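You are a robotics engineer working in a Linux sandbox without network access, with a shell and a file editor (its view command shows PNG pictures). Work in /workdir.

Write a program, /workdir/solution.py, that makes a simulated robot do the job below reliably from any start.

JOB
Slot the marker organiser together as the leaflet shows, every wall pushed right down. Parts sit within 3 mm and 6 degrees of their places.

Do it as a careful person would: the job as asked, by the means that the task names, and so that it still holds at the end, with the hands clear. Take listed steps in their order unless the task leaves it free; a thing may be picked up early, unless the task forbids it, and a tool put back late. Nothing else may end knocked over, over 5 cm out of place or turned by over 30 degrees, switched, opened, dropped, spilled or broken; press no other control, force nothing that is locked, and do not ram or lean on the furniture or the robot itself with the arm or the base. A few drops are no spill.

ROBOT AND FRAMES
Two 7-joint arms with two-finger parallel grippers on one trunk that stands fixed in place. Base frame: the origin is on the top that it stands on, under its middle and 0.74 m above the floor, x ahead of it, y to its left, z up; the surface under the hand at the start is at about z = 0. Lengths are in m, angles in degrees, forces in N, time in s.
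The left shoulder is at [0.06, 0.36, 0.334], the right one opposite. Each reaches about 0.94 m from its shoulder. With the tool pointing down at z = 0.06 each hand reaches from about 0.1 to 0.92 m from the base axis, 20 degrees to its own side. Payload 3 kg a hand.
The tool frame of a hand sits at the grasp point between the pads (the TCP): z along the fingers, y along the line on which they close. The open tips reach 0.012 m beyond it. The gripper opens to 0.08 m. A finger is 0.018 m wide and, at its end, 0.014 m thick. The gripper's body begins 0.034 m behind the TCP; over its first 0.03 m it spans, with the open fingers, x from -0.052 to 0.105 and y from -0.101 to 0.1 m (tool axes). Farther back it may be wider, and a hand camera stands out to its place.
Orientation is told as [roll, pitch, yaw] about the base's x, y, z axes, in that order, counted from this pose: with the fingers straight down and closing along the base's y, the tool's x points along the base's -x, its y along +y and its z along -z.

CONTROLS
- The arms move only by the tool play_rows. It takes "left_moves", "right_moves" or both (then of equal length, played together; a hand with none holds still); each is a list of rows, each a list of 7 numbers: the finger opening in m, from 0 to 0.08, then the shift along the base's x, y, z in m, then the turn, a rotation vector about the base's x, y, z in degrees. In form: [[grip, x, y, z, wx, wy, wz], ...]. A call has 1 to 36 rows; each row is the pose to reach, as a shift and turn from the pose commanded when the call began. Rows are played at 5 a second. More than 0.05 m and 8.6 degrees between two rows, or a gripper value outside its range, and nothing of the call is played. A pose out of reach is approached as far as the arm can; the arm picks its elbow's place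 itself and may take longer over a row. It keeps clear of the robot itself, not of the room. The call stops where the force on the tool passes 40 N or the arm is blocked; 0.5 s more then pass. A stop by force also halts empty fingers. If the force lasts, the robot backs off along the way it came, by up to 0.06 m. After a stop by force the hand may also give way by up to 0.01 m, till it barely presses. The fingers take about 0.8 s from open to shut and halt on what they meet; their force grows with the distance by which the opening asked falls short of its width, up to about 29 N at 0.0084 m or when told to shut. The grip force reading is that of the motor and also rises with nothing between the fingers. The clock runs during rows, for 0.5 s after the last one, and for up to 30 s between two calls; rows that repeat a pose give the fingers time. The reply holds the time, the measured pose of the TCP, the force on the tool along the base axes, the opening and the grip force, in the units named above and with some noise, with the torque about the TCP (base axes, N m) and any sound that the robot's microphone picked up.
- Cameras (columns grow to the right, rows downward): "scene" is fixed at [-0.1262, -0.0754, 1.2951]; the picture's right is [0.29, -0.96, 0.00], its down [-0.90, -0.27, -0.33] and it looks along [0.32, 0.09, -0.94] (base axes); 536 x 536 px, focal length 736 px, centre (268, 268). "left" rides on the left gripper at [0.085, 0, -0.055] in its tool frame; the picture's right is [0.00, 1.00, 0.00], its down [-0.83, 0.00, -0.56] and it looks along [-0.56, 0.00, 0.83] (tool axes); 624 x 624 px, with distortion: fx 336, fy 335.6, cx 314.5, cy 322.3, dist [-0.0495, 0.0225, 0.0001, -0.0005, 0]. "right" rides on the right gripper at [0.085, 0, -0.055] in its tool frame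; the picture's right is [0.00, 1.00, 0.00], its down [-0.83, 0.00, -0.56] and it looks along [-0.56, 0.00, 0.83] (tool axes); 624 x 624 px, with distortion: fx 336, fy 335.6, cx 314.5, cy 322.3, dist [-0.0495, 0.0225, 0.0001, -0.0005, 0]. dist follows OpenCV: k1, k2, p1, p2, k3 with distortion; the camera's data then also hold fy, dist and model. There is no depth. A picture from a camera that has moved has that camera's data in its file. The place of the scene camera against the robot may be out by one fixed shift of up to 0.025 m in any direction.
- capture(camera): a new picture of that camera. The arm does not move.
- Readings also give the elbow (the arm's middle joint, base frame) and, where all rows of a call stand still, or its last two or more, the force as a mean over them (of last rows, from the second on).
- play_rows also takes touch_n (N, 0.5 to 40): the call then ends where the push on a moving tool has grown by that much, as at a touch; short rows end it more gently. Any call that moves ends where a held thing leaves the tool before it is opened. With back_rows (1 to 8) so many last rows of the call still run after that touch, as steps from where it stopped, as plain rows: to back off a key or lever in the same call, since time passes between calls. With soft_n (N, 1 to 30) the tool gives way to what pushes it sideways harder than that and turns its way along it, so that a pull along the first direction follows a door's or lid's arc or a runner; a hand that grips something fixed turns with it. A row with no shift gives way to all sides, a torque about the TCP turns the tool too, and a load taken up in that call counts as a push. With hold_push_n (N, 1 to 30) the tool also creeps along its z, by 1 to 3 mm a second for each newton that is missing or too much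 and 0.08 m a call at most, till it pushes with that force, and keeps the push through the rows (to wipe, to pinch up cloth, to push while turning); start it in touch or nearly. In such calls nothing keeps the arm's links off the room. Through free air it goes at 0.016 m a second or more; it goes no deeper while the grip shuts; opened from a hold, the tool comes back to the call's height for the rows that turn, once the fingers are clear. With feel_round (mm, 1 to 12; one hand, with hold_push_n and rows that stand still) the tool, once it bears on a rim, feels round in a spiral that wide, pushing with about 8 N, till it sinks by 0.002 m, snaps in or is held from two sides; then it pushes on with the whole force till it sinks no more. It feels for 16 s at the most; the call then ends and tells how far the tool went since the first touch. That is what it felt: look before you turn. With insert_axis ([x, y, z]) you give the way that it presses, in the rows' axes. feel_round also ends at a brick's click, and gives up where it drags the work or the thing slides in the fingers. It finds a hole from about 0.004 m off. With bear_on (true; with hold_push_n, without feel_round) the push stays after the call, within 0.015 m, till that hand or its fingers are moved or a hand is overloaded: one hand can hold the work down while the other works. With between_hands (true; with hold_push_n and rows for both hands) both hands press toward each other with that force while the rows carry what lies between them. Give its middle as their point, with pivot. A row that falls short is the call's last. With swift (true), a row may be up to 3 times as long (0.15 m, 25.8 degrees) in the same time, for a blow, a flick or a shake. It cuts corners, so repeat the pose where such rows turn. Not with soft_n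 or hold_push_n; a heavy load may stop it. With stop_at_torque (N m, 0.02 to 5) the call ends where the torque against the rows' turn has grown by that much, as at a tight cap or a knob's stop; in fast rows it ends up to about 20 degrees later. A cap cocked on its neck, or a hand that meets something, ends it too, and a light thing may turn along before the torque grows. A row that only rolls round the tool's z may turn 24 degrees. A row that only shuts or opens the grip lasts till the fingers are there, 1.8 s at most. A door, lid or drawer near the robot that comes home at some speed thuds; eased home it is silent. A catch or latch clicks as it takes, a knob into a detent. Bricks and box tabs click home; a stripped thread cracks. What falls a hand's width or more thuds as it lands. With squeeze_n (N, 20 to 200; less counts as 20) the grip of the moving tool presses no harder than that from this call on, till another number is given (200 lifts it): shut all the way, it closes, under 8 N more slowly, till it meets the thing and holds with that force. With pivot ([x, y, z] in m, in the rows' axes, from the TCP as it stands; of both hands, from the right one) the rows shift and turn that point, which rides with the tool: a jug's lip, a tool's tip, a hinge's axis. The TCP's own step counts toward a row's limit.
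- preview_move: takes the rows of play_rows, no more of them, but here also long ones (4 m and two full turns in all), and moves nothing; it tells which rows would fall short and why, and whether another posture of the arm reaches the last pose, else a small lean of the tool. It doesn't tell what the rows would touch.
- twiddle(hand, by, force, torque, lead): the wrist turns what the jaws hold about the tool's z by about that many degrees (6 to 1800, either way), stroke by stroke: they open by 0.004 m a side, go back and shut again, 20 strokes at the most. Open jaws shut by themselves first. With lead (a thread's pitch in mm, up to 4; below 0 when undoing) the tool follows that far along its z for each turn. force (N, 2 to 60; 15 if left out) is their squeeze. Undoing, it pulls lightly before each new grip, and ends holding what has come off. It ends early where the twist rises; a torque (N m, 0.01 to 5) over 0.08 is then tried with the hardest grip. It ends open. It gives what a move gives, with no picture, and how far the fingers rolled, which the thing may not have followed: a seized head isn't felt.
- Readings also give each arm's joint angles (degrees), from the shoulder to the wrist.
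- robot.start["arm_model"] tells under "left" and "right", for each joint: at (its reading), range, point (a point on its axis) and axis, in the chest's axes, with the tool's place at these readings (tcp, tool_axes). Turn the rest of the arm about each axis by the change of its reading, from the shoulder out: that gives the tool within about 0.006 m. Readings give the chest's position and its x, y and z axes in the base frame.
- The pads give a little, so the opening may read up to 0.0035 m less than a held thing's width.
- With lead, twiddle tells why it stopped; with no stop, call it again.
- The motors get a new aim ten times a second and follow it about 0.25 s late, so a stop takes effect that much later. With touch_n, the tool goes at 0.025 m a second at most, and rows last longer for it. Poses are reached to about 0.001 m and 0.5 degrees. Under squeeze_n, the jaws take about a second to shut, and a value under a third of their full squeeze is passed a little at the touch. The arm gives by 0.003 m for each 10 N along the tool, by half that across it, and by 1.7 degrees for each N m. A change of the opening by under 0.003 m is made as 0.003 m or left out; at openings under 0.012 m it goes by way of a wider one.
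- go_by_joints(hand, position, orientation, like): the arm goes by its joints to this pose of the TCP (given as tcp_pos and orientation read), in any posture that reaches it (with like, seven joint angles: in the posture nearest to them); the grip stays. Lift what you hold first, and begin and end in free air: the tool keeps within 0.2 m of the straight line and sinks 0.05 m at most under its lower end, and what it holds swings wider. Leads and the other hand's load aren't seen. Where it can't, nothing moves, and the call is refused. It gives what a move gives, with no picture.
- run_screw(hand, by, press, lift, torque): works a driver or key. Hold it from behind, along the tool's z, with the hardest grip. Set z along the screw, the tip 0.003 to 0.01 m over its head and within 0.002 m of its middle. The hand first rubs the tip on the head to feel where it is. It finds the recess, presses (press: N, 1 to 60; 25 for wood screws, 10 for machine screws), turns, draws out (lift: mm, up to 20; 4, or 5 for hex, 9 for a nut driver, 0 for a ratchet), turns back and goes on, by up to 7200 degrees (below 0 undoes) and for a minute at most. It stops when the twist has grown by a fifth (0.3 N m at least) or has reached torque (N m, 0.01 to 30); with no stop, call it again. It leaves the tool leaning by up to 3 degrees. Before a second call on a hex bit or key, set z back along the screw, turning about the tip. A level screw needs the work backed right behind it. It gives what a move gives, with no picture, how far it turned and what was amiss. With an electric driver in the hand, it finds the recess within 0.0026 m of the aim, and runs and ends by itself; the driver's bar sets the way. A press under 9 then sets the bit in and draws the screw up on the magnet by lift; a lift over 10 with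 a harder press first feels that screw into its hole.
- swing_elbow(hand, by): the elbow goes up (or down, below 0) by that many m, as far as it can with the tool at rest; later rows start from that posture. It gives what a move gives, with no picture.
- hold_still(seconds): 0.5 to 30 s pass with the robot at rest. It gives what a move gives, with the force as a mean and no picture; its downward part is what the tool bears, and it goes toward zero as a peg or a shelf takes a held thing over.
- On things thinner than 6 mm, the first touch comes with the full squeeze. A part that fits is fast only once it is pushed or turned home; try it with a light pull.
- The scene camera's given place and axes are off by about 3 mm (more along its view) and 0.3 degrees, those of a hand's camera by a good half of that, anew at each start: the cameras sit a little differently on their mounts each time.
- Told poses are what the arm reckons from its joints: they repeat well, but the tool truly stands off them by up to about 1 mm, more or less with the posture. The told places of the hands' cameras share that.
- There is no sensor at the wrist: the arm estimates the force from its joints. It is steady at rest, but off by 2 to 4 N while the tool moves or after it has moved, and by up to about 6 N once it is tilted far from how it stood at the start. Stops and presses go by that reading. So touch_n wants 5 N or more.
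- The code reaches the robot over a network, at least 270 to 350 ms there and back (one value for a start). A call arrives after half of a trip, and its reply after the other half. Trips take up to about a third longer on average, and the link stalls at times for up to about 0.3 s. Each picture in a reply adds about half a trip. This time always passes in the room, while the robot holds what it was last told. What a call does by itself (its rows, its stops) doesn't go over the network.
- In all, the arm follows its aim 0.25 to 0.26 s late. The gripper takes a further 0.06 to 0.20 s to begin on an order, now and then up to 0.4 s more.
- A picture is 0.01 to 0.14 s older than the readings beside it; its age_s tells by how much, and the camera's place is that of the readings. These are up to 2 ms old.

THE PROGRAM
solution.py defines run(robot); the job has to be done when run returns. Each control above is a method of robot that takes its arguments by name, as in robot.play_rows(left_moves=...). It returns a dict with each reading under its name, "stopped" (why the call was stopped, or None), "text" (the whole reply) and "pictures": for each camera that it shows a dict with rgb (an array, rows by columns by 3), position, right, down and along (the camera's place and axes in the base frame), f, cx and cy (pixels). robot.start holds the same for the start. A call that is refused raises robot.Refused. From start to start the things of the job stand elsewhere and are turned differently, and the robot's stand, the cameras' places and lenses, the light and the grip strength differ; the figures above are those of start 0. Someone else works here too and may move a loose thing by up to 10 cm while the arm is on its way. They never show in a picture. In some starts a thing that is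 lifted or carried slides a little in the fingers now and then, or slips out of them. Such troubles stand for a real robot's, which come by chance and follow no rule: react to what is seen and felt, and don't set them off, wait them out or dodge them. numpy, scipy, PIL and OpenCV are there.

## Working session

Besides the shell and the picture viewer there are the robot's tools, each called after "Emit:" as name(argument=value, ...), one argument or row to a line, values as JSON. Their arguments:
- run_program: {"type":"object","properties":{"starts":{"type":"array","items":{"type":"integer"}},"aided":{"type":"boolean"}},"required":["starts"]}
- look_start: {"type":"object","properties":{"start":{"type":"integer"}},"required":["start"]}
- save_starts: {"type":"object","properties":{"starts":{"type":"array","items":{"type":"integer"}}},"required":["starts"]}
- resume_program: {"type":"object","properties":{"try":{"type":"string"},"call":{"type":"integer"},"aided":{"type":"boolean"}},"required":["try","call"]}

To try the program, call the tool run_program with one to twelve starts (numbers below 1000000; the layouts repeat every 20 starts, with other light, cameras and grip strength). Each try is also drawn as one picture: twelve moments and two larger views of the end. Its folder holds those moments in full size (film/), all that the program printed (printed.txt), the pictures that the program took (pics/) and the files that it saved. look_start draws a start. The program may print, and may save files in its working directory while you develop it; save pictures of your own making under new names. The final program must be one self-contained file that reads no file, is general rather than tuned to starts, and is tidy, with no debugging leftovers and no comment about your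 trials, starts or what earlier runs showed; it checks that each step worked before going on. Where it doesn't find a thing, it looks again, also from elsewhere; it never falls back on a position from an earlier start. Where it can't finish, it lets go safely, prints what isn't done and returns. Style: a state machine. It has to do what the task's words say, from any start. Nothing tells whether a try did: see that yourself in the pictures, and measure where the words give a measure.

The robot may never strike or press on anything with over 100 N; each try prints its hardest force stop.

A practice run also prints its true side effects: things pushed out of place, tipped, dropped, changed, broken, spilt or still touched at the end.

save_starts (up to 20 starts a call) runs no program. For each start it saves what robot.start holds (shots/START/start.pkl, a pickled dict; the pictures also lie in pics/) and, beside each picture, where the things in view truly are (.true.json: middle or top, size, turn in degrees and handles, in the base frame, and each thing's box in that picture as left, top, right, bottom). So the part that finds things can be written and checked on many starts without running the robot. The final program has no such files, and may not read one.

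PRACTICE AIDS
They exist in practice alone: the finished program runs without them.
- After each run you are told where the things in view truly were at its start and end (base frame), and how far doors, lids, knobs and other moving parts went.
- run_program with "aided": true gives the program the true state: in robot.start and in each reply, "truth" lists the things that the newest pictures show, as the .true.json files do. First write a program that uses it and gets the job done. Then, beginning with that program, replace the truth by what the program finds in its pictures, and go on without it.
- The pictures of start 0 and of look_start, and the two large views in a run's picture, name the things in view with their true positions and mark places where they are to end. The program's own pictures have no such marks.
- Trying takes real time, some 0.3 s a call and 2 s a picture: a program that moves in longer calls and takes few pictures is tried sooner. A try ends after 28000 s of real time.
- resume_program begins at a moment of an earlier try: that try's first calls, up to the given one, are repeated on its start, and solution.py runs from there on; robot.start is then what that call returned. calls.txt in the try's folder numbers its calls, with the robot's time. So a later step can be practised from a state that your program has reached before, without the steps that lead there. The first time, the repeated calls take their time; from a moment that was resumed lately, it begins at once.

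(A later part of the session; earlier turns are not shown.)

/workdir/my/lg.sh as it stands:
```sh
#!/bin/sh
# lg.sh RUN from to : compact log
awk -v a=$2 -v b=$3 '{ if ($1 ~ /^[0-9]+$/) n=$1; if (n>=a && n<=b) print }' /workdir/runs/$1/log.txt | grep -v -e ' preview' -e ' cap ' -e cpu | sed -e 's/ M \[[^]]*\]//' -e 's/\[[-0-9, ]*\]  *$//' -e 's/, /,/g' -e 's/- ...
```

```bash
cd /workdir; my/lg.sh 037_start28 378 414 150 | grep -v measure | cut -c1-100; echo; my/lg.sh 037_start37 262 288 150 | cut -c1-100;  my/lg.sh 037_start37 304 320 150 | cut -c1-100
```

```text
378 l 2 [0.3052,0.014,0.1885] [0.2,-0.1,179.4] F [0.7,0,-0.2] w 0.0041 
== enter 380
381 l 1 [0.3052,0.0142,0.1854] [0.2,-0.1,179.4] F [0.9,0.5,0.3] w 0.0041 
382 l 2 [0.3046,0.013,0.1806] [-0.3,-0.1,179.4] F [0.4,0.3,1.0] w 0.0041 
383 l 2 [0.3049,0.0136,0.1772] [-0.2,0,179.4] F [0.8,0,4.0] w 0.0041 
384 l 2 [0.3051,0.014,0.1739] [0.3,-0.3,179.5] F [0.6,0.6,5.4] w 0.0041 
385 l 2 [0.305,0.0135,0.1707] [0.2,-0.1,179.9] F [1.2,0.6,5.5] w 0.0041 
386 l 2 [0.3047,0.013,0.1666] [-0.3,0.1,179.5] F [2.0,0.6,5.4] w 0.0041 
== thread 386
387 l 2 [0.3052,0.0139,0.1628] [0.2,-0.4,179.5] F [1.0,-0.4,4.1] w 0.0041 
388 l 2 [0.3054,0.0136,0.1593] [0.2,-0.4,179.5] F [0.7,0,4.7] w 0.0041 
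389 l 2 [0.3053,0.0139,0.1555] [0.1,-0.2,179.6] F [0,-0.9,3.8] w 0.0041 
390 l 2 [0.3048,0.0141,0.1507] [0.1,-0.3,179.6] F [0.1,-1.9,3.7] w 0.0041 
391 l 2 [0.3053,0.0136,0.1469] [-0.1,-0.4,179.6] F [0.4,-0.4,4.8] w 0.0041 
392 l 2 [0.3048,0.0135,0.1424] [-0.1,0,179.6] F [1.3,0.3,4.2] w 0.0041 
393 l 1 [0.3047,0.0137,0.1423] [-0.1,0,179.6] F [1.3,0.1,-0.2] w 0.0139 
394 l 3 [0.2625,0.0145,0.1558] [-0.1,0.1,179.6] F [2.0,-0.1,-2.0] w 0.0139 
395 l 2 [0.2646,0.0134,0.1279] [-0.1,0,179.6] F [1.2,-1.4,-0.3] w 0.0139 
396 l 1 [0.2644,0.0136,0.128] [-0.1,0.5,179.6] F [1.1,-0.6,-0.3] w 0.0041 
== lap 396
397 l 2 [0.2648,0.0133,0.1254] [-0.2,0.3,179.7] F [1.1,0.4,4.3] w 0.0041 
398 l 2 [0.2646,0.0136,0.1208] [-0.1,0.2,179.6] F [0.8,1.1,3.7] w 0.0041 
399 l 2 [0.2646,0.0142,0.1168] [0.2,0.4,179.5] F [1.4,-1.3,5.2] w 0.0041 
400 l 2 [0.2646,0.014,0.1134] [0.2,0.4,179.5] F [1.8,-1.0,5.1] w 0.0041 
401 l 2 [0.2645,0.0139,0.1095] [0.2,0.4,179.5] F [1.1,-0.6,5.0] w 0.0041 
402 l 10 [0.2644,0.0137,0.105] [-0.1,0.5,179.5] F [0.4,-1.7,4.5] w 0.0041 
403 l 10 [0.2653,0.0136,0.1035] [0,0.0,179.6] F [2.3,0.2,10.1] w 0.0041 
404 l 10 [0.2648,0.0139,0.0997] [0,0.3,179.6] F [2.3,-2.3,5.5] w 0.0041 
405 l 2 [0.2648,0.0138,0.0956] [0,0.3,179.5] F [2.2,-2.5,5.8] w 0.0041 
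406 l 2 [0.2648,0.0138,0.0929] [0,0.4,179.6] F [4.2,-1.8,7.4] w 0.0041 
407 l 2 [0.2646,0.0138,0.0907] [0.1,0.5,179.6] F [3.3,-4.7,6.9] w 0.0041 
408 l 2 [0.2648,0.0142,0.0863] [0,0.3,179.6] F [2.3,-4.7,6.2] w 0.0041 
409 l 2 [0.2649,0.014,0.0849] [0.1,0.1,179.6] F [3.3,-2.1,12.3] w 0.0041 
410 l 2 [0.2649,0.014,0.0849] [0,0.3,179.5] F [2.4,-0.4,17.2] w 0.0041 
411 l 10 [0.2648,0.0139,0.0848] [-0.1,0.7,179.5] F [5.8,0.3,16.2] w 0.0041 
412 l 1 [0.2626,0.0151,0.085] [-0.3,0.7,179.3] F [2.5,-1.8,2.2] w 0.0041 
== let_go 412
413 l 1 [0.2623,0.0153,0.0849] [-0.4,0.7,179.3] F [0.6,-1.3,-0.1] w 0.0139 
414 l 4 [0.2609,0.0153,0.1553] [-0.3,0.8,179.3] F [1.5,-1.0,-2.9] w 0.0139 

262 r 2 [0.353,0,0.1381] [0.1,0.5,0.3] F [0.8,0.8,9.7] w 0.0041 
263 r 2 [0.3526,0.0002,0.1372] [0,0.5,0.3] F [0.4,0,9.0] w 0.0041 
264 r 1 [0.3521,-0.0003,0.137] [0,0.5,0.3] F [-0.6,0.1,-0.2] w 0.0041 
265 r 1 [0.3521,-0.0003,0.1369] [-0.1,0.4,0.3] F [-0.3,0.1,-0.6] w 0.0139 
266 r 3 [0.3133,-0.0012,0.1535] [0.1,-0.1,0.3] F [0.5,0.7,-0.9] w 0.0139 
267 r 2 [0.3129,-0.0004,0.1226] [0.1,0,0.3] F [-0.1,1.0,0.2] w 0.0139 
268 r 1 [0.3129,-0.0004,0.1227] [0.1,0,0.3] F [-0.2,1.1,0] w 0.0041 
== lap 268
269 r 2 [0.3141,0.0005,0.1216] [0,-0.3,0.3] F [-2.2,-0.7,9.6] w 0.0041 
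270 r 2 [0.3141,0.0006,0.1195] [0,-0.2,0.2] F [-0.6,-1.2,10.1] w 0.0041 
271 r 2 [0.3134,0.0001,0.1162] [0,-0.2,0.2] F [0.3,0.8,7.0] w 0.0041 
272 r 2 [0.3138,0.0002,0.1136] [0,0.0,0.3] F [-1.4,-0.2,9.1] w 0.0041 
273 r 2 [0.3137,-0.0001,0.1107] [0.1,0,0.3] F [-1.0,-0.5,9.0] w 0.0041 
274 r 2 [0.3137,0,0.1086] [0.1,0.1,0.3] F [-0.6,0.2,9.2] w 0.0041 
275 r 2 [0.3139,-0.0001,0.1057] [0,0.1,0.2] F [-1.2,-0.8,9.3] w 0.0041 
276 r 2 [0.3138,-0.0002,0.1036] [-0.1,-0.2,0.3] F [-1.2,-0.3,8.4] w 0.0041 
277 r 10 [0.3137,0,0.1003] [-0.1,-0.3,0.2] F [1.2,1.0,6.5] w 0.0041 
278 r 10 [0.3131,0.0001,0.0969] [-0.1,-0.2,0.3] F [-1.2,1.6,7.3] w 0.0041 
279 r 10 [0.3128,0.0002,0.0964] [-0.1,-0.4,0.3] F [-6.3,-0.1,14.2] w 0.0041 
280 r 10 [0.3122,0.0001,0.095] [-0.1,-0.5,0.3] F [-4.7,-0.6,11.9] w 0.0041 
281 r 2 [0.3123,0.0001,0.0949] [0.3,0,0.4] F [-8.5,0.2,16.6] w 0.0041 
282 r 10 [0.3116,0.0001,0.094] [-0.1,0.1,0.4] F [-11.3,-1.3,18.0] w 0.0041 
283 r 2 [0.3117,0.0002,0.0939] [-0.1,0.1,0.4] F [-11.0,-1.3,17.9] w 0.0041 
284 r 10 [0.3117,0,0.0937] [0,-0.1,0.3] F [-9.5,0.4,15.1] w 0.0041 
285 r 1 [0.3128,-0.0002,0.0937] [0,0.3,0.2] F [-2.3,3.3,1.9] w 0.0041 
== let_go 285
286 r 1 [0.314,-0.0012,0.0939] [0,0.3,0.2] F [0.5,1.5,-1.5] w 0.0139 
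287 r 4 [0.3134,-0.002,0.1635] [0.1,0.3,0.1] F [-1.1,1.2,-0.4] w 0.0139 
288 l 1 [0.374,0.0837,0.0984] [3.0,84.8,93.0] F [0.3,1.1,-0.7] w 0.0299 
304 r swing_elbow [0.3935,-0.2833,0.3944] [0.3,-21.5,99.9] F [-1.3,0.3,0.5] w 0.08 
305 r 6 [0.3457,-0.1688,0.2381] [0.1,-39.6,99.9] F [-1.9,-0.7,0.6] w 0.08 
   measure [316.3,-0.4,9.1,0,0.0,-0.1] b[0.1,0,-0.2,-1.4,0,0.0] r[0,0.1,-0.1,0.1,0,-0.1] o[0,0.0,-0.
308 l 3 [0.3126,0,0.1245] [18.8,0,-90.2] F [0.7,1.7,0.3] w 0.0705 
309 l 10 [0.3121,-0.0009,0.1215] [19.1,0,-90.1] F [0,0.8,1.3] w 0.0705 
310 l 10 [0.3127,-0.0008,0.1196] [19.6,-0.1,-90.1] F [-0.4,-1.0,8.4] w 0.0711 
311 l 10 [0.3124,-0.0007,0.1153] [19.9,-0.1,-90.1] F [1.0,1.8,11.0] w 0.0711 
312 l 10 [0.3127,-0.0002,0.1103] [19.0,0,-90.1] F [0.8,-1.3,8.8] w 0.0708 
313 l 10 [0.3125,-0.0005,0.1078] [19.3,0,-90.0] F [-0.7,1.8,14.4] w 0.0711 
314 l 10 [0.3121,-0.0005,0.1063] [19.3,0,-90.1] F [-1.4,2.4,18.4] w 0.0716 
315 l 10 [0.312,-0.0004,0.1053] [19.3,0,-90.0] F [-2.2,3.6,21.6] w 0.0716 
316 l 10 [0.312,-0.0006,0.1045] [19.4,0,-90.1] F [-2.3,3.4,22.0] w 0.0716 
317 l 10 [0.3119,-0.0005,0.1038] [19.4,0,-90.1] F [-2.5,3.3,21.9] w 0.0716 
318 l 10 [0.3121,-0.0005,0.1033] [19.4,0,-90.1] F [-4.1,4.0,21.9] w 0.0716 
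319 l 1 [0.3123,0,0.1042] [18.6,0.1,-90.2] F [-0.7,0.7,3.9] w 0.0705 
320 l 3 [0.3129,0.0008,0.1544] [18.1,0.1,-90.2] F [-0.7,1.4,0.7] w 0.0705 
```

```bash
cd /workdir && wc -l src/*.py && cat mk.sh && cat devrun.py && ls runs | tail -8
```

```text
  137 src/a_geo.py
   50 src/b_kit.py
  221 src/c_vis.py
  247 src/d_arm.py
  134 src/e_world.py
  298 src/f_find.py
  159 src/g_crew.py
  113 src/h_plan.py
  407 src/i_job.py
 1766 total
#!/bin/sh
# mk.sh [checkpoint] [stop condition in name,n,trail]
cd /workdir; cat src/*.py devrun.py > solution.py
[ -n "$1" ] && echo "RESUME='/workdir/$1'" >> solution.py
[ -n "$2" ] && echo "STOP=lambda name,n,trail: $2" >> solution.py
python3 -m pyflakes solution.py 2>/dev/null | head; python3 -c "import ast;ast.parse(open('solution.py').read())"


# ---- development only
import pickle,io,os,sys,time,traceback
RESUME=STOP=None
def s6(v): return str(np.r_[v[:3]/MM,v[3:]/DEG].round(1).tolist()).replace(' ','')
def log(*a):
    with open('log.txt','a') as o: print(*a,file=o)
class Counter:
    def __init__(s,robot,n=0): s.robot,s.n,s.start,s.truth=robot,n,robot.start,None
    def __getattr__(s,name):
        f=getattr(s.robot,name)
        if not callable(f) or name=='Refused': return f
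        def call(**k):
            s.n+=1; r=f(**k)
            if r.get('truth'): s.truth=r['truth']
            side=[x[:-6] for x in k if x.endswith('_moves')]
            if name=='capture':
                pic=dict(r['pictures'][k['camera']]); pic['png']=cv2.imencode('.png',pic.pop('rgb'))[1]
                pickle.dump({'pic':pic,'truth':r.get('truth'),'side':k['camera'],'reply':{a:b for a,b in s.last.items() if a not in('pictures','arm_model')}},open(f'p{s.n:03d}.pkl','wb')); log(s.n,'cap',k['camera'])
            elif name=='preview_move': log(s.n,'preview',side,r['text'][:260])
            else:
                s.last=r; h=side[0] if side else k.get('hand','left')
                log(s.n,h[0],name if not side else len(k[h+'_moves']),f"t={r.get('clock')}",r[h+'_tcp_pos'],r[h+'_orientation'],'F',r[h+'_force'],'M',r[h+'_moment'],'w',r[h+'_gripper_width'],np.round(r[h+'_joint angles']).astype(int).tolist(),r.get('stopped') or '',r.get('sound',''))
            return r
        return call
def checkpoint(robot,name,obj):
    G=globals()
    class P(pickle.Pickler):
        def persistent_id(s,o):
            if o is robot: return 'robot'
            if isinstance(o,type) and G.get(o.__name__) is o and o.__name__!='Rotation': return o.__name__
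        def reducer_override(s,o):
            if isinstance(o,Prism) and o.field is not None: return Prism,((o.outline/MM).tolist(),o.low[1]/MM,o.high[1]/MM)
            return NotImplemented
    with open(f'ck_{robot.n:03d}_{name}.ck','wb') as f: P(f).dump(obj)
def restore(robot,path):
    G=globals()
    class U(pickle.Unpickler):
        def persistent_load(s,i): return robot if i=='robot' else G[i]
    return U(open(path,'rb')).load()
_measure=measure
_look=Hand.look
def look(s):
    v=_look(s); v.n=s.rig.robot.n; return v
Hand.look=look
def measure(bench,views,held=None,doubtful=()):
    checkpoint(JOB.crew.robot,'m',(JOB,[v.n for v in views],held))
    try: _measure(bench,views,held,doubtful)
    finally:
        log('   measure',s6(between(np.eye(4),bench.base.pose)),' '.join(w.name[:1]+s6(between(w.seat,w.local)) for w in bench.built[1:]),'sup',round(support(bench.built+[bench.label],views,bench.things)[0],2),*(('held',s6(between(bench.base.pose@held.seat,held.pose)),round(support([held],views,bench.things)[0],2)) if held else ()))
def run(robot):
    global JOB
    if RESUME:
        n,name=os.path.basename(RESUME)[3:-3].split('_',1); robot=Counter(robot,int(n)); job=restore(robot,RESUME); job.crew.readings=robot.start; state=getattr(job,name)
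    else: robot=Counter(robot); job=Job(robot); state=job.survey
    robot.last=robot.start; trail=''; JOB=job
    while state:
        name=state.__name__; checkpoint(robot,name,job); t0=time.process_time()
        p=job.plan
        if STOP and STOP(name,robot.n,trail): break
        log('==',name,robot.n,*((p.hand.side,p.wall.name,s6(between(np.eye(4),p.grasp.pose@DOWN))) if name=='pick' else ()))
        if name=='pick': trail+=f' {p.hand.side[0].upper()}{p.wall.name[0]}'+('*' if p.wall.host else '')
        elif name=='press': trail+=f' press-{p.hand.side[0].upper()}{p.wall.name[0]}'
        elif name not in('choose','bring','insert','survey','thread','seat','straighten','enter','steady','lap','let_go'): trail+=' '+name
        try: state=state()
        except (Trouble,robot.Refused) as t:
            trail+=f' [{robot.n} {name}: {str(t)[:70]}]'; log('!!',t); state=job.recover
        except Exception: print(traceback.format_exc()[-900:]); break
        log('   cpu',round(time.process_time()-t0,1))
    print(trail)
035_start25
035_start40
036_start11
036_start12
036_start17
036_start8
037_start28
037_start37
```

```bash
cd /workdir && cat src/a_geo.py src/b_kit.py src/c_vis.py
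```

```text
import collections
import contextlib
import functools
import itertools

import cv2
import numpy as np
from scipy.spatial.transform import Rotation

MM = 0.001
DEG = np.pi / 180
X, Y, Z = np.eye(3)
RNG = np.random.default_rng(0)


def frame(position=(0, 0, 0), roll=0.0, pitch=0.0, yaw=0.0):
    """A 4 x 4 pose from a position and turns about x, y and z in degrees."""
    pose = np.eye(4)
    pose[:3, :3] = Rotation.from_euler("xyz", [roll, pitch, yaw], degrees=True).as_matrix()
    pose[:3, 3] = position
    return pose


def nudge(step):
    """A 4 x 4 pose from a shift and a rotation vector in radians."""
    pose = np.eye(4)
    pose[:3, :3] = Rotation.from_rotvec(step[3:]).as_matrix()
    pose[:3, 3] = step[:3]
    return pose


def between(first, second):
    """The shift and rotation vector from one pose to another, in the first one's axes."""
    pose = inv(first) @ second
    return np.r_[pose[:3, 3], Rotation.from_matrix(pose[:3, :3]).as_rotvec()]


def inv(pose):
    out = np.eye(4)
    out[:3, :3] = pose[:3, :3].T
    out[:3, 3] = -pose[:3, :3].T @ pose[:3, 3]
    return out


def carry(pose, points):
    return np.asarray(points) @ pose[:3, :3].T + pose[:3, 3]


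def unit(vectors):
    return vectors / (np.linalg.norm(vectors, axis=-1, keepdims=True) + 1e-12)


def spread(shift_mm, turn_deg):
    """Standard deviations of a pose: three shifts and three turns."""
    return np.r_[np.ones(3) * shift_mm * MM, np.ones(3) * turn_deg * DEG]


class Prism:
    """A solid whose outline (anticlockwise, in mm) lies in its x-z plane and is drawn out along y."""

    CELL = 0.25 * MM
    RIM = 12 * MM

    def __init__(self, outline, y_from, y_to):
        self.outline = np.array(outline, float) * MM
        (x0, z0), (x1, z1) = self.outline.min(0), self.outline.max(0)
        self.low, self.high = np.array([x0, y_from * MM, z0]), np.array([x1, y_to * MM, z1])
        self.field = None
        if len(outline) > 4:
            size = np.ceil(((self.high - self.low)[[2, 0]] + 2 * self.RIM) / self.CELL).astype(int)
            solid = np.zeros(size, np.uint8)
            corners = (self.outline - [x0, z0] + self.RIM) / self.CELL
            cv2.fillPoly(solid, [np.round(corners * 16).astype(np.int32)], 1, shift=4)
            self.field = self.CELL * (cv2.distanceTransform(1 - solid, cv2.DIST_L2, 5)
                                      - cv2.distanceTransform(solid, cv2.DIST_L2, 5) + 1.0 * solid)
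        self.edges = self.edge_points()

    @classmethod
    def box(cls, xs, ys, zs):
        return cls([(xs[0], zs[0]), (xs[1], zs[0]), (xs[1], zs[1]), (xs[0], zs[1])], *ys)

    def distance(self, points):
        """Roughly how far points are from the solid; below zero inside it."""
        gaps = np.maximum(self.low - points, points - self.high)
        far = np.linalg.norm(np.maximum(gaps, 0), axis=-1) + np.minimum(gaps.max(-1), 0)
        if self.field is None:
            return far
        cell = np.round((points - self.low + self.RIM) / self.CELL).astype(int)
        flat = self.field[np.clip(cell[..., 2], 0, self.field.shape[0] - 1),
                          np.clip(cell[..., 0], 0, self.field.shape[1] - 1)]
        return np.maximum(far, np.where(flat > 0, np.hypot(flat, np.maximum(gaps[..., 1], 0)), flat))

    def blocks(self, points, eye, margin):
        """Which of the points the solid, grown by a margin, hides from the eye."""
        rays = eye - points
        rays = np.where(np.abs(rays) < 1e-9, 1e-9, rays)
        a, b = (self.low - margin - points) / rays, (self.high + margin - points) / rays
        enter, leave = np.maximum(np.minimum(a, b).max(1), 0), np.minimum(np.maximum(a, b).min(1), 1)
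        hit = enter < leave
        if self.field is not None and hit.any():
            share = enter[hit, None] + (leave - enter)[hit, None] * np.linspace(0.03, 0.97, 12)
            probes = points[hit, None] + share[..., None] * rays[hit, None]
            hit[hit] = (self.distance(probes) < margin).any(1)
        return hit

    def skin(self, pitch):
        """Points all over the bounding box's faces."""
        axes = [np.linspace(a, b, max(2, int(np.ceil((b - a) / pitch)) + 1)) for a, b in zip(self.low, self.high)]
        points = np.stack(np.meshgrid(*axes), -1).reshape(-1, 3)
        return points[((points == self.low) | (points == self.high)).any(1)]

    def inside(self, pitch, margin=0.0):
        """Points on the mid-plane, at least a margin within the outline."""
        xs, zs = (np.arange(self.low[i] + pitch / 2, self.high[i], pitch) for i in (0, 2))
        points = np.stack(np.meshgrid(xs, [(self.low[1] + self.high[1]) / 2], zs), -1).reshape(-1, 3)
        return points[self.distance(points) < -margin]

    def edge_points(self, pitch=3 * MM):
        """Rows of point, tangent and the two faces' normals, spread along every convex edge."""
        rows = []

        def add(start, end, first, second):
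            length = np.linalg.norm(end - start)
            count = max(1, int(length / pitch))
            if length > 3.5 * MM:
                for share in (np.arange(count) + 1) / (count + 1):
                    rows.append([start + share * (end - start), (end - start) / length, first, second])

        corners = np.insert(self.outline, 1, 0, axis=1)
        sides = unit(np.roll(corners, -1, 0) - corners)
        normals = np.cross(Y, sides)
        for i, corner in enumerate(corners):
            for y, face in ((self.low[1], -Y), (self.high[1], Y)):
                add(corner + y * Y, corners[(i + 1) % len(corners)] + y * Y, normals[i], face)
            if normals[i - 1] @ sides[i] < 0:
                add(corner + self.low[1] * Y, corner + self.high[1] * Y, normals[i - 1], normals[i])
        return np.array(rows)


# ---------------------------------------------------------------- the kit, in mm

GROOVES = {"blue": 60, "red": 20, "orange": -20, "yellow": -60}
HEIGHTS = {"blue": 91, "red": 77, "orange": 63, "yellow": 49}
SLOTS = (0, 36, -36, 72, -72)
BASE_HEIGHT, GROOVE_DEPTH, MAT, RAIL_HEIGHT = 20, 8, 9, 14
LAP = 21 * MM  # how far a cross wall's foot reaches down over the long walls


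def slot(middle, edge, end):
    """The corners of a slot with a chamfered mouth, cut from one edge of an outline."""
    way = np.sign(end - edge)
    side = [(4.4, edge), (2.4, edge + 2 * way), (2.4, end)]
    return [(middle - way * x, z) for x, z in side] + [(middle + way * x, z) for x, z in side[::-1]]


def long_wall(height):
    top = [corner for x in sorted(SLOTS, reverse=True) for corner in slot(x, height, 29)]
    return Prism([(-84, 0.2), (84, 0.2), (85, 1), (85, height - 1.5), (83.5, height), *top,
                  (-83.5, height), (-85, height - 1.5), (-85, 1)], -2, 2)


def cross_wall():
    """Its tall end is at +x."""
    foot = [corner for x in sorted(GROOVES.values()) for corner in slot(x, 0.2, 21)]
    return Prism([(-73.5, 0.2), *foot, (73.5, 0.2), (75, 1.5), (75, 87), (71, 87),
                  (-73, 37.8), (-75, 35.7), (-75, 1.5)], -2, 2)


def base_plate():
    """Its label is at -x, and its grooves run along y."""
    return Prism.box((-82, 82), (-96.2, 96.2), (0, BASE_HEIGHT - 0.4))


def label_sheet():
    return Prism.box((-79.6, -66.4), (-35.1, 35.1), (BASE_HEIGHT, BASE_HEIGHT + 0.3))


def finger_solids():
    """Boxes round the finger on the +y side of a shut hand, in its tool frame."""
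    return [Prism.box((-9, 9), (0, 14), (-8, 12)), Prism.box((-10, 10), (3, 21), (-16, -8)),
            Prism.box((-11, 11), (7, 27), (-25, -16)), Prism.box((-12, 12), (8, 32), (-34, -25))]


def body_solids():
    """Boxes round a hand's body, connector, camera and wrist, in its tool frame."""
    return [Prism.box((-30, 30), (-101, 101), (-110, -34)), Prism.box((-53, -30), (-40, 40), (-80, -35)),
            Prism.box((30, 106), (-20, 20), (-90, -42)), Prism.box((-55, 55), (-55, 55), (-290, -105))]


# ---------------------------------------------------------------- seeing

PAINTS = {
    "blue": [(40, 58, 165), (60, 82, 185)],
    "red": [(130, 34, 33), (150, 60, 60)],
    "orange": [(145, 72, 25), (160, 90, 42)],
    "yellow": [(135, 120, 33), (150, 135, 52)],
    "birch": [(100, 84, 55), (100, 87, 62)],
    "walnut": [(94, 69, 46), (100, 77, 55), (100, 83, 66)],
    "mat": [(43, 52, 49)],
    "white": [(100, 101, 100), (92, 100, 108)],
}
DAYLIGHT = np.array([1.07, 1, 0.9])


def likeness(rgb):
    """For each paint, from 0 to 1: how well colours pass for it, compared with the other paints."""
    hue = unit(rgb + 1)
    misses = {name: 2 - 2 * (hue @ unit(np.array(shades, np.float32)).T).max(-1) for name, shades in PAINTS.items()}
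    least = np.min(list(misses.values()), 0)
    return {name: np.exp((least - miss) / (2 * 0.05 ** 2)) for name, miss in misses.items()}


class Thing:
    """Something with a pose that pictures can correct. With a host, it rides on that."""

    def __init__(self, name, pose, shape=None, paint=None, host=None):
        self.name, self.local, self.shape, self.paint, self.host = name, pose, shape, paint, host

    @property
    def pose(self):
        return self.local if self.host is None else self.host.pose @ self.local

    def points(self):
        return np.vstack([self.shape.edges[:, 0], self.shape.inside(4 * MM)])

    def put(self, pose, host=None):
        self.host, self.local = host, pose if host is None else inv(host.pose) @ pose


class View:
    """One picture of a hand camera."""

    def __init__(self, picture, mount, tint):
        self.picture, self.mount = picture, mount
        self.told = np.eye(4)
        self.told[:3] = np.transpose([picture[key] for key in ("right", "down", "along", "position")])
        u, _, vt = np.linalg.svd(self.told[:3, :3])
        self.told[:3, :3] = u @ vt
        self.slack = Thing("slack", np.eye(4))
        self.rgb = cv2.GaussianBlur(np.float32(picture["rgb"] * tint), (0, 0), 0.6)
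        self.screens = []

    @property
    def eye(self):
        return self.told @ self.slack.pose @ self.mount.pose

    def shares(self):
        """Each paint's share of each pixel."""
        likes = {paint: like ** 4 for paint, like in likeness(self.rgb).items()}
        total = sum(likes.values())
        return {paint: (like / total).astype(np.float16) for paint, like in likes.items()}

    def project(self, points):
        """Pixel positions of points; those that are not in the picture are flagged."""
        local = carry(inv(self.eye), points)
        depth = np.maximum(local[..., 2], 1e-3)
        x, y = local[..., 0] / depth, local[..., 1] / depth
        r2 = np.minimum(x * x + y * y, 4)
        k1, k2, p1, p2, k3 = self.picture.get("dist", np.zeros(5))
        radial = 1 + r2 * (k1 + r2 * (k2 + r2 * k3))
        u = self.picture["cx"] + self.picture["f"] * (x * radial + 2 * p1 * x * y + p2 * (r2 + 2 * x * x))
        v = self.picture["cy"] + self.picture.get("fy", self.picture["f"]) * (
            y * radial + p1 * (r2 + 2 * y * y) + 2 * p2 * x * y)
        rows, columns = self.rgb.shape[:2]
        return np.stack([u, v], -1), (depth > 0.01) & (u > 3) & (u < columns - 4) & (v > 3) & (v < rows - 4)

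    def hidden(self, points, things):
        """Which points are hidden by the hands or by the given things."""
        eye = self.eye[:3, 3]
        lifted = points + 1.0 * MM * unit(eye - points)
        hidden = np.zeros(len(points), bool)
        solids = [(pose, shape, 1.5 * MM) for pose, shape in self.screens]
        for pose, shape, margin in solids + [(thing.pose, thing.shape, -0.1 * MM) for thing in things]:
            back = inv(pose)
            if shape.distance(carry(back, eye)) > 3 * MM:
                hidden |= shape.blocks(carry(back, lifted), carry(back, eye), margin)
        return hidden


def lookup(image, pixels):
    flat = pixels.reshape(len(pixels), -1, 2).astype(np.float32)
    values = cv2.remap(image, flat, None, cv2.INTER_LINEAR, borderMode=cv2.BORDER_REPLICATE)
    return values.reshape(pixels.shape[:-1] + image.shape[2:])


class Outline:
    """The visible edge points of a thing in a view, each with the picture's edges near it."""

    def __init__(self, thing, view, scene, reach):
        self.thing, self.view, self.reach = thing, view, reach
        edges, turn = thing.shape.edges, thing.pose[:3, :3]
        points, eye = carry(thing.pose, edges[:, 0]), view.eye
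        facing = np.einsum("nkj,nj->nk", edges[:, 2:] @ turn.T, unit(eye[:3, 3] - points)) > 0
        across = (np.abs(edges[:, 1, 1]) > 0.9) & (thing.shape.field is not None)
        keep = view.project(points)[1] & facing.any(1) & (across | ~facing.all(1))
        keep[keep] = ~view.hidden(points[keep], scene)
        self.count = int(keep.sum())
        if not self.count:
            return
        edges, points, across, crease = edges[keep], points[keep], across[keep], facing[keep].all(1)
        self.points = points
        self.pixels = view.project(points)[0]
        slopes = np.stack([view.project(points + 1e-5 * axis)[0] - self.pixels for axis in (X, Y, Z)], -1) / 1e-5
        along = np.einsum("nij,nj->ni", slopes, edges[:, 1] @ turn.T)
        tangent = unit(along)
        self.normal = tangent[:, ::-1] * [1, -1]
        gain = np.einsum("ni,nij->nj", self.normal, slopes)
        outward, darker = (edges[:, 2] + edges[:, 3]) @ turn.T, (edges[:, 2] - edges[:, 3]) @ turn.T
        outward[crease] = -darker[crease] * darker[crease, 2:]
        sign = np.sign((gain * outward).sum(1) + 1e-12)[:, None]
        self.normal, self.gain = self.normal * sign, gain * sign
        length = np.linalg.norm(along, axis=1) * MM
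        self.trust = np.where(across, np.clip(2 * length - 2, 0, 5), np.minimum(length, 1))
        self.find_edges(tangent, across)

    def find_edges(self, tangent, across):
        """Edges where the thing's paint ends. Across a wall's rim, a step into the shade counts as well."""
        steps = np.arange(-self.reach - 3, self.reach + 3.1, 0.5)
        line = self.pixels[:, None] + steps[:, None] * self.normal[:, None]
        profile = np.mean([lookup(self.view.rgb, line + k * tangent[:, None]) for k in (-1.5, 0, 1.5)], 0)
        slope = (profile[:, 6:-2] - profile[:, 2:-6]) / 2
        inside, outside = (likeness(part)[self.thing.paint] for part in (profile[:, :-8], profile[:, 8:]))
        shade = slope @ unit(np.array(PAINTS[self.thing.paint][0]))
        plain = ~across[:, None] | (shade > 0)
        strength = np.sqrt(np.maximum((slope ** 2).sum(-1) - 0.85 * plain * shade ** 2, 0))
        before, here, after = strength[:, :-2], strength[:, 1:-1], strength[:, 2:]
        weight = (here > before) * (here >= after) * here ** 2 / (here ** 2 + 1.5 ** 2)
        weight *= (inside * (1 - 0.7 * plain * outside))[:, 1:-1]
        place = steps[5:-5] + 0.25 * (before - after) / np.minimum(before - 2 * here + after, -1e-6)
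        best = np.argsort(-weight, 1)[:, :3 + self.reach // 6]
        self.offsets = np.take_along_axis(place, best, 1)
        self.weights = np.take_along_axis(weight, best, 1)

    def table(self, shifts, blur):
        """Like match, for many sets of shifts at once, without the distances."""
        grid = np.arange(-self.reach - 6, self.reach + 6.1, 0.5)
        fits = (self.weights[:, None] * np.exp(-0.5 * ((self.offsets[:, None] - grid[:, None]) / blur) ** 2)).max(-1)
        return fits[np.arange(self.count), np.clip(np.round((shifts - grid[0]) * 2), 0, len(grid) - 1).astype(int)]

    def match(self, shifts, blur):
        """For shifts along the normals: how well each point meets an edge, and how far off that is."""
        misses = self.offsets - shifts[..., None]
        fits = self.weights * np.exp(-0.5 * (misses / blur) ** 2)
        best = fits.argmax(-1)[..., None]
        return np.take_along_axis(fits, best, -1)[..., 0], np.take_along_axis(misses, best, -1)[..., 0]

    def slopes(self, variable):
        """How the points shift along their normals with a step of a pose, or None if they do not."""
        if variable in (self.thing, self.thing.host):
            pose, sign = variable.pose, 1
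        elif variable in (self.view.mount, self.view.slack):
            pose, sign = self.view.eye, -1
        else:
            return None
        gain = sign * self.gain @ pose[:3, :3]
        return np.c_[gain, np.cross(carry(inv(pose), self.points), gain)]


def outlines(things, views, scene, reach):
    found = [Outline(thing, view, scene, reach) for thing in things for view in views]
    return [outline for outline in found if outline.count]


def search(variable, lines, sigma, pivot=(0, 0, 0)):
    """Shift a pose to where the outlines meet most edges, by sampling steps of shrinking size."""
    basis = np.eye(6)
    basis[3:, :3] = np.cross(pivot, np.eye(3))
    basis *= sigma[:, None]
    slopes = [basis @ line.slopes(variable).T for line in lines]
    best = np.zeros((1, 6))
    for size, count, blur in ((1, 2500, 2.5), (0.25, 1200, 1.5), (0.08, 600, 1.0)):
        steps = best[np.arange(count) % len(best)] + RNG.normal(size=(count, 6)) * size
        steps[:len(best)] = best
        score = -0.5 * (steps ** 2).sum(1)
        for line, slope in zip(lines, slopes):
            score += line.table(steps @ slope, blur) @ line.trust
        best = steps[np.argsort(-score)[:12]]
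    variable.local = variable.local @ nudge(best[0] @ basis)


def refine(things, views, scene, priors, reaches=(4, 3)):
    """Least squares on the matched edges. Priors map each free pose to its mean and standard deviations."""
    free = list(priors)
    stiffness = np.concatenate([priors[variable][1] ** -2.0 for variable in free])
    for reach in reaches:
        lines = outlines(things, views, scene, reach)
        slopes = [np.hstack([np.zeros((line.count, 6)) if line.slopes(v) is None else line.slopes(v) for v in free])
                  for line in lines]
        drift = np.concatenate([between(priors[variable][0], variable.local) for variable in free])
        step = np.zeros(len(drift))
        for blur in reach * np.array([0.6, 0.45, 0.3, 0.25, 0.25]):
            normal, pull = np.diag(stiffness), -stiffness * (drift + step)
            for line, slope in zip(lines, slopes):
                weight, miss = line.match(slope @ step, blur)
                weighted = slope.T * weight * line.trust
                normal, pull = normal + weighted @ slope, pull + weighted @ miss
            step += np.linalg.solve(normal, pull)
        for i, variable in enumerate(free):
            variable.local = variable.local @ nudge(step[6 * i:6 * i + 6])


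def support(things, views, scene):
    """The share of the visible edge points that lie on edges of the pictures, and their number."""
    lines = outlines(things, views, scene, 3)
    total = sum(line.trust.sum() for line in lines)
    return sum(line.match(np.zeros(line.count), 1.2)[0] @ line.trust for line in lines) / (total + 1e-6), total
```

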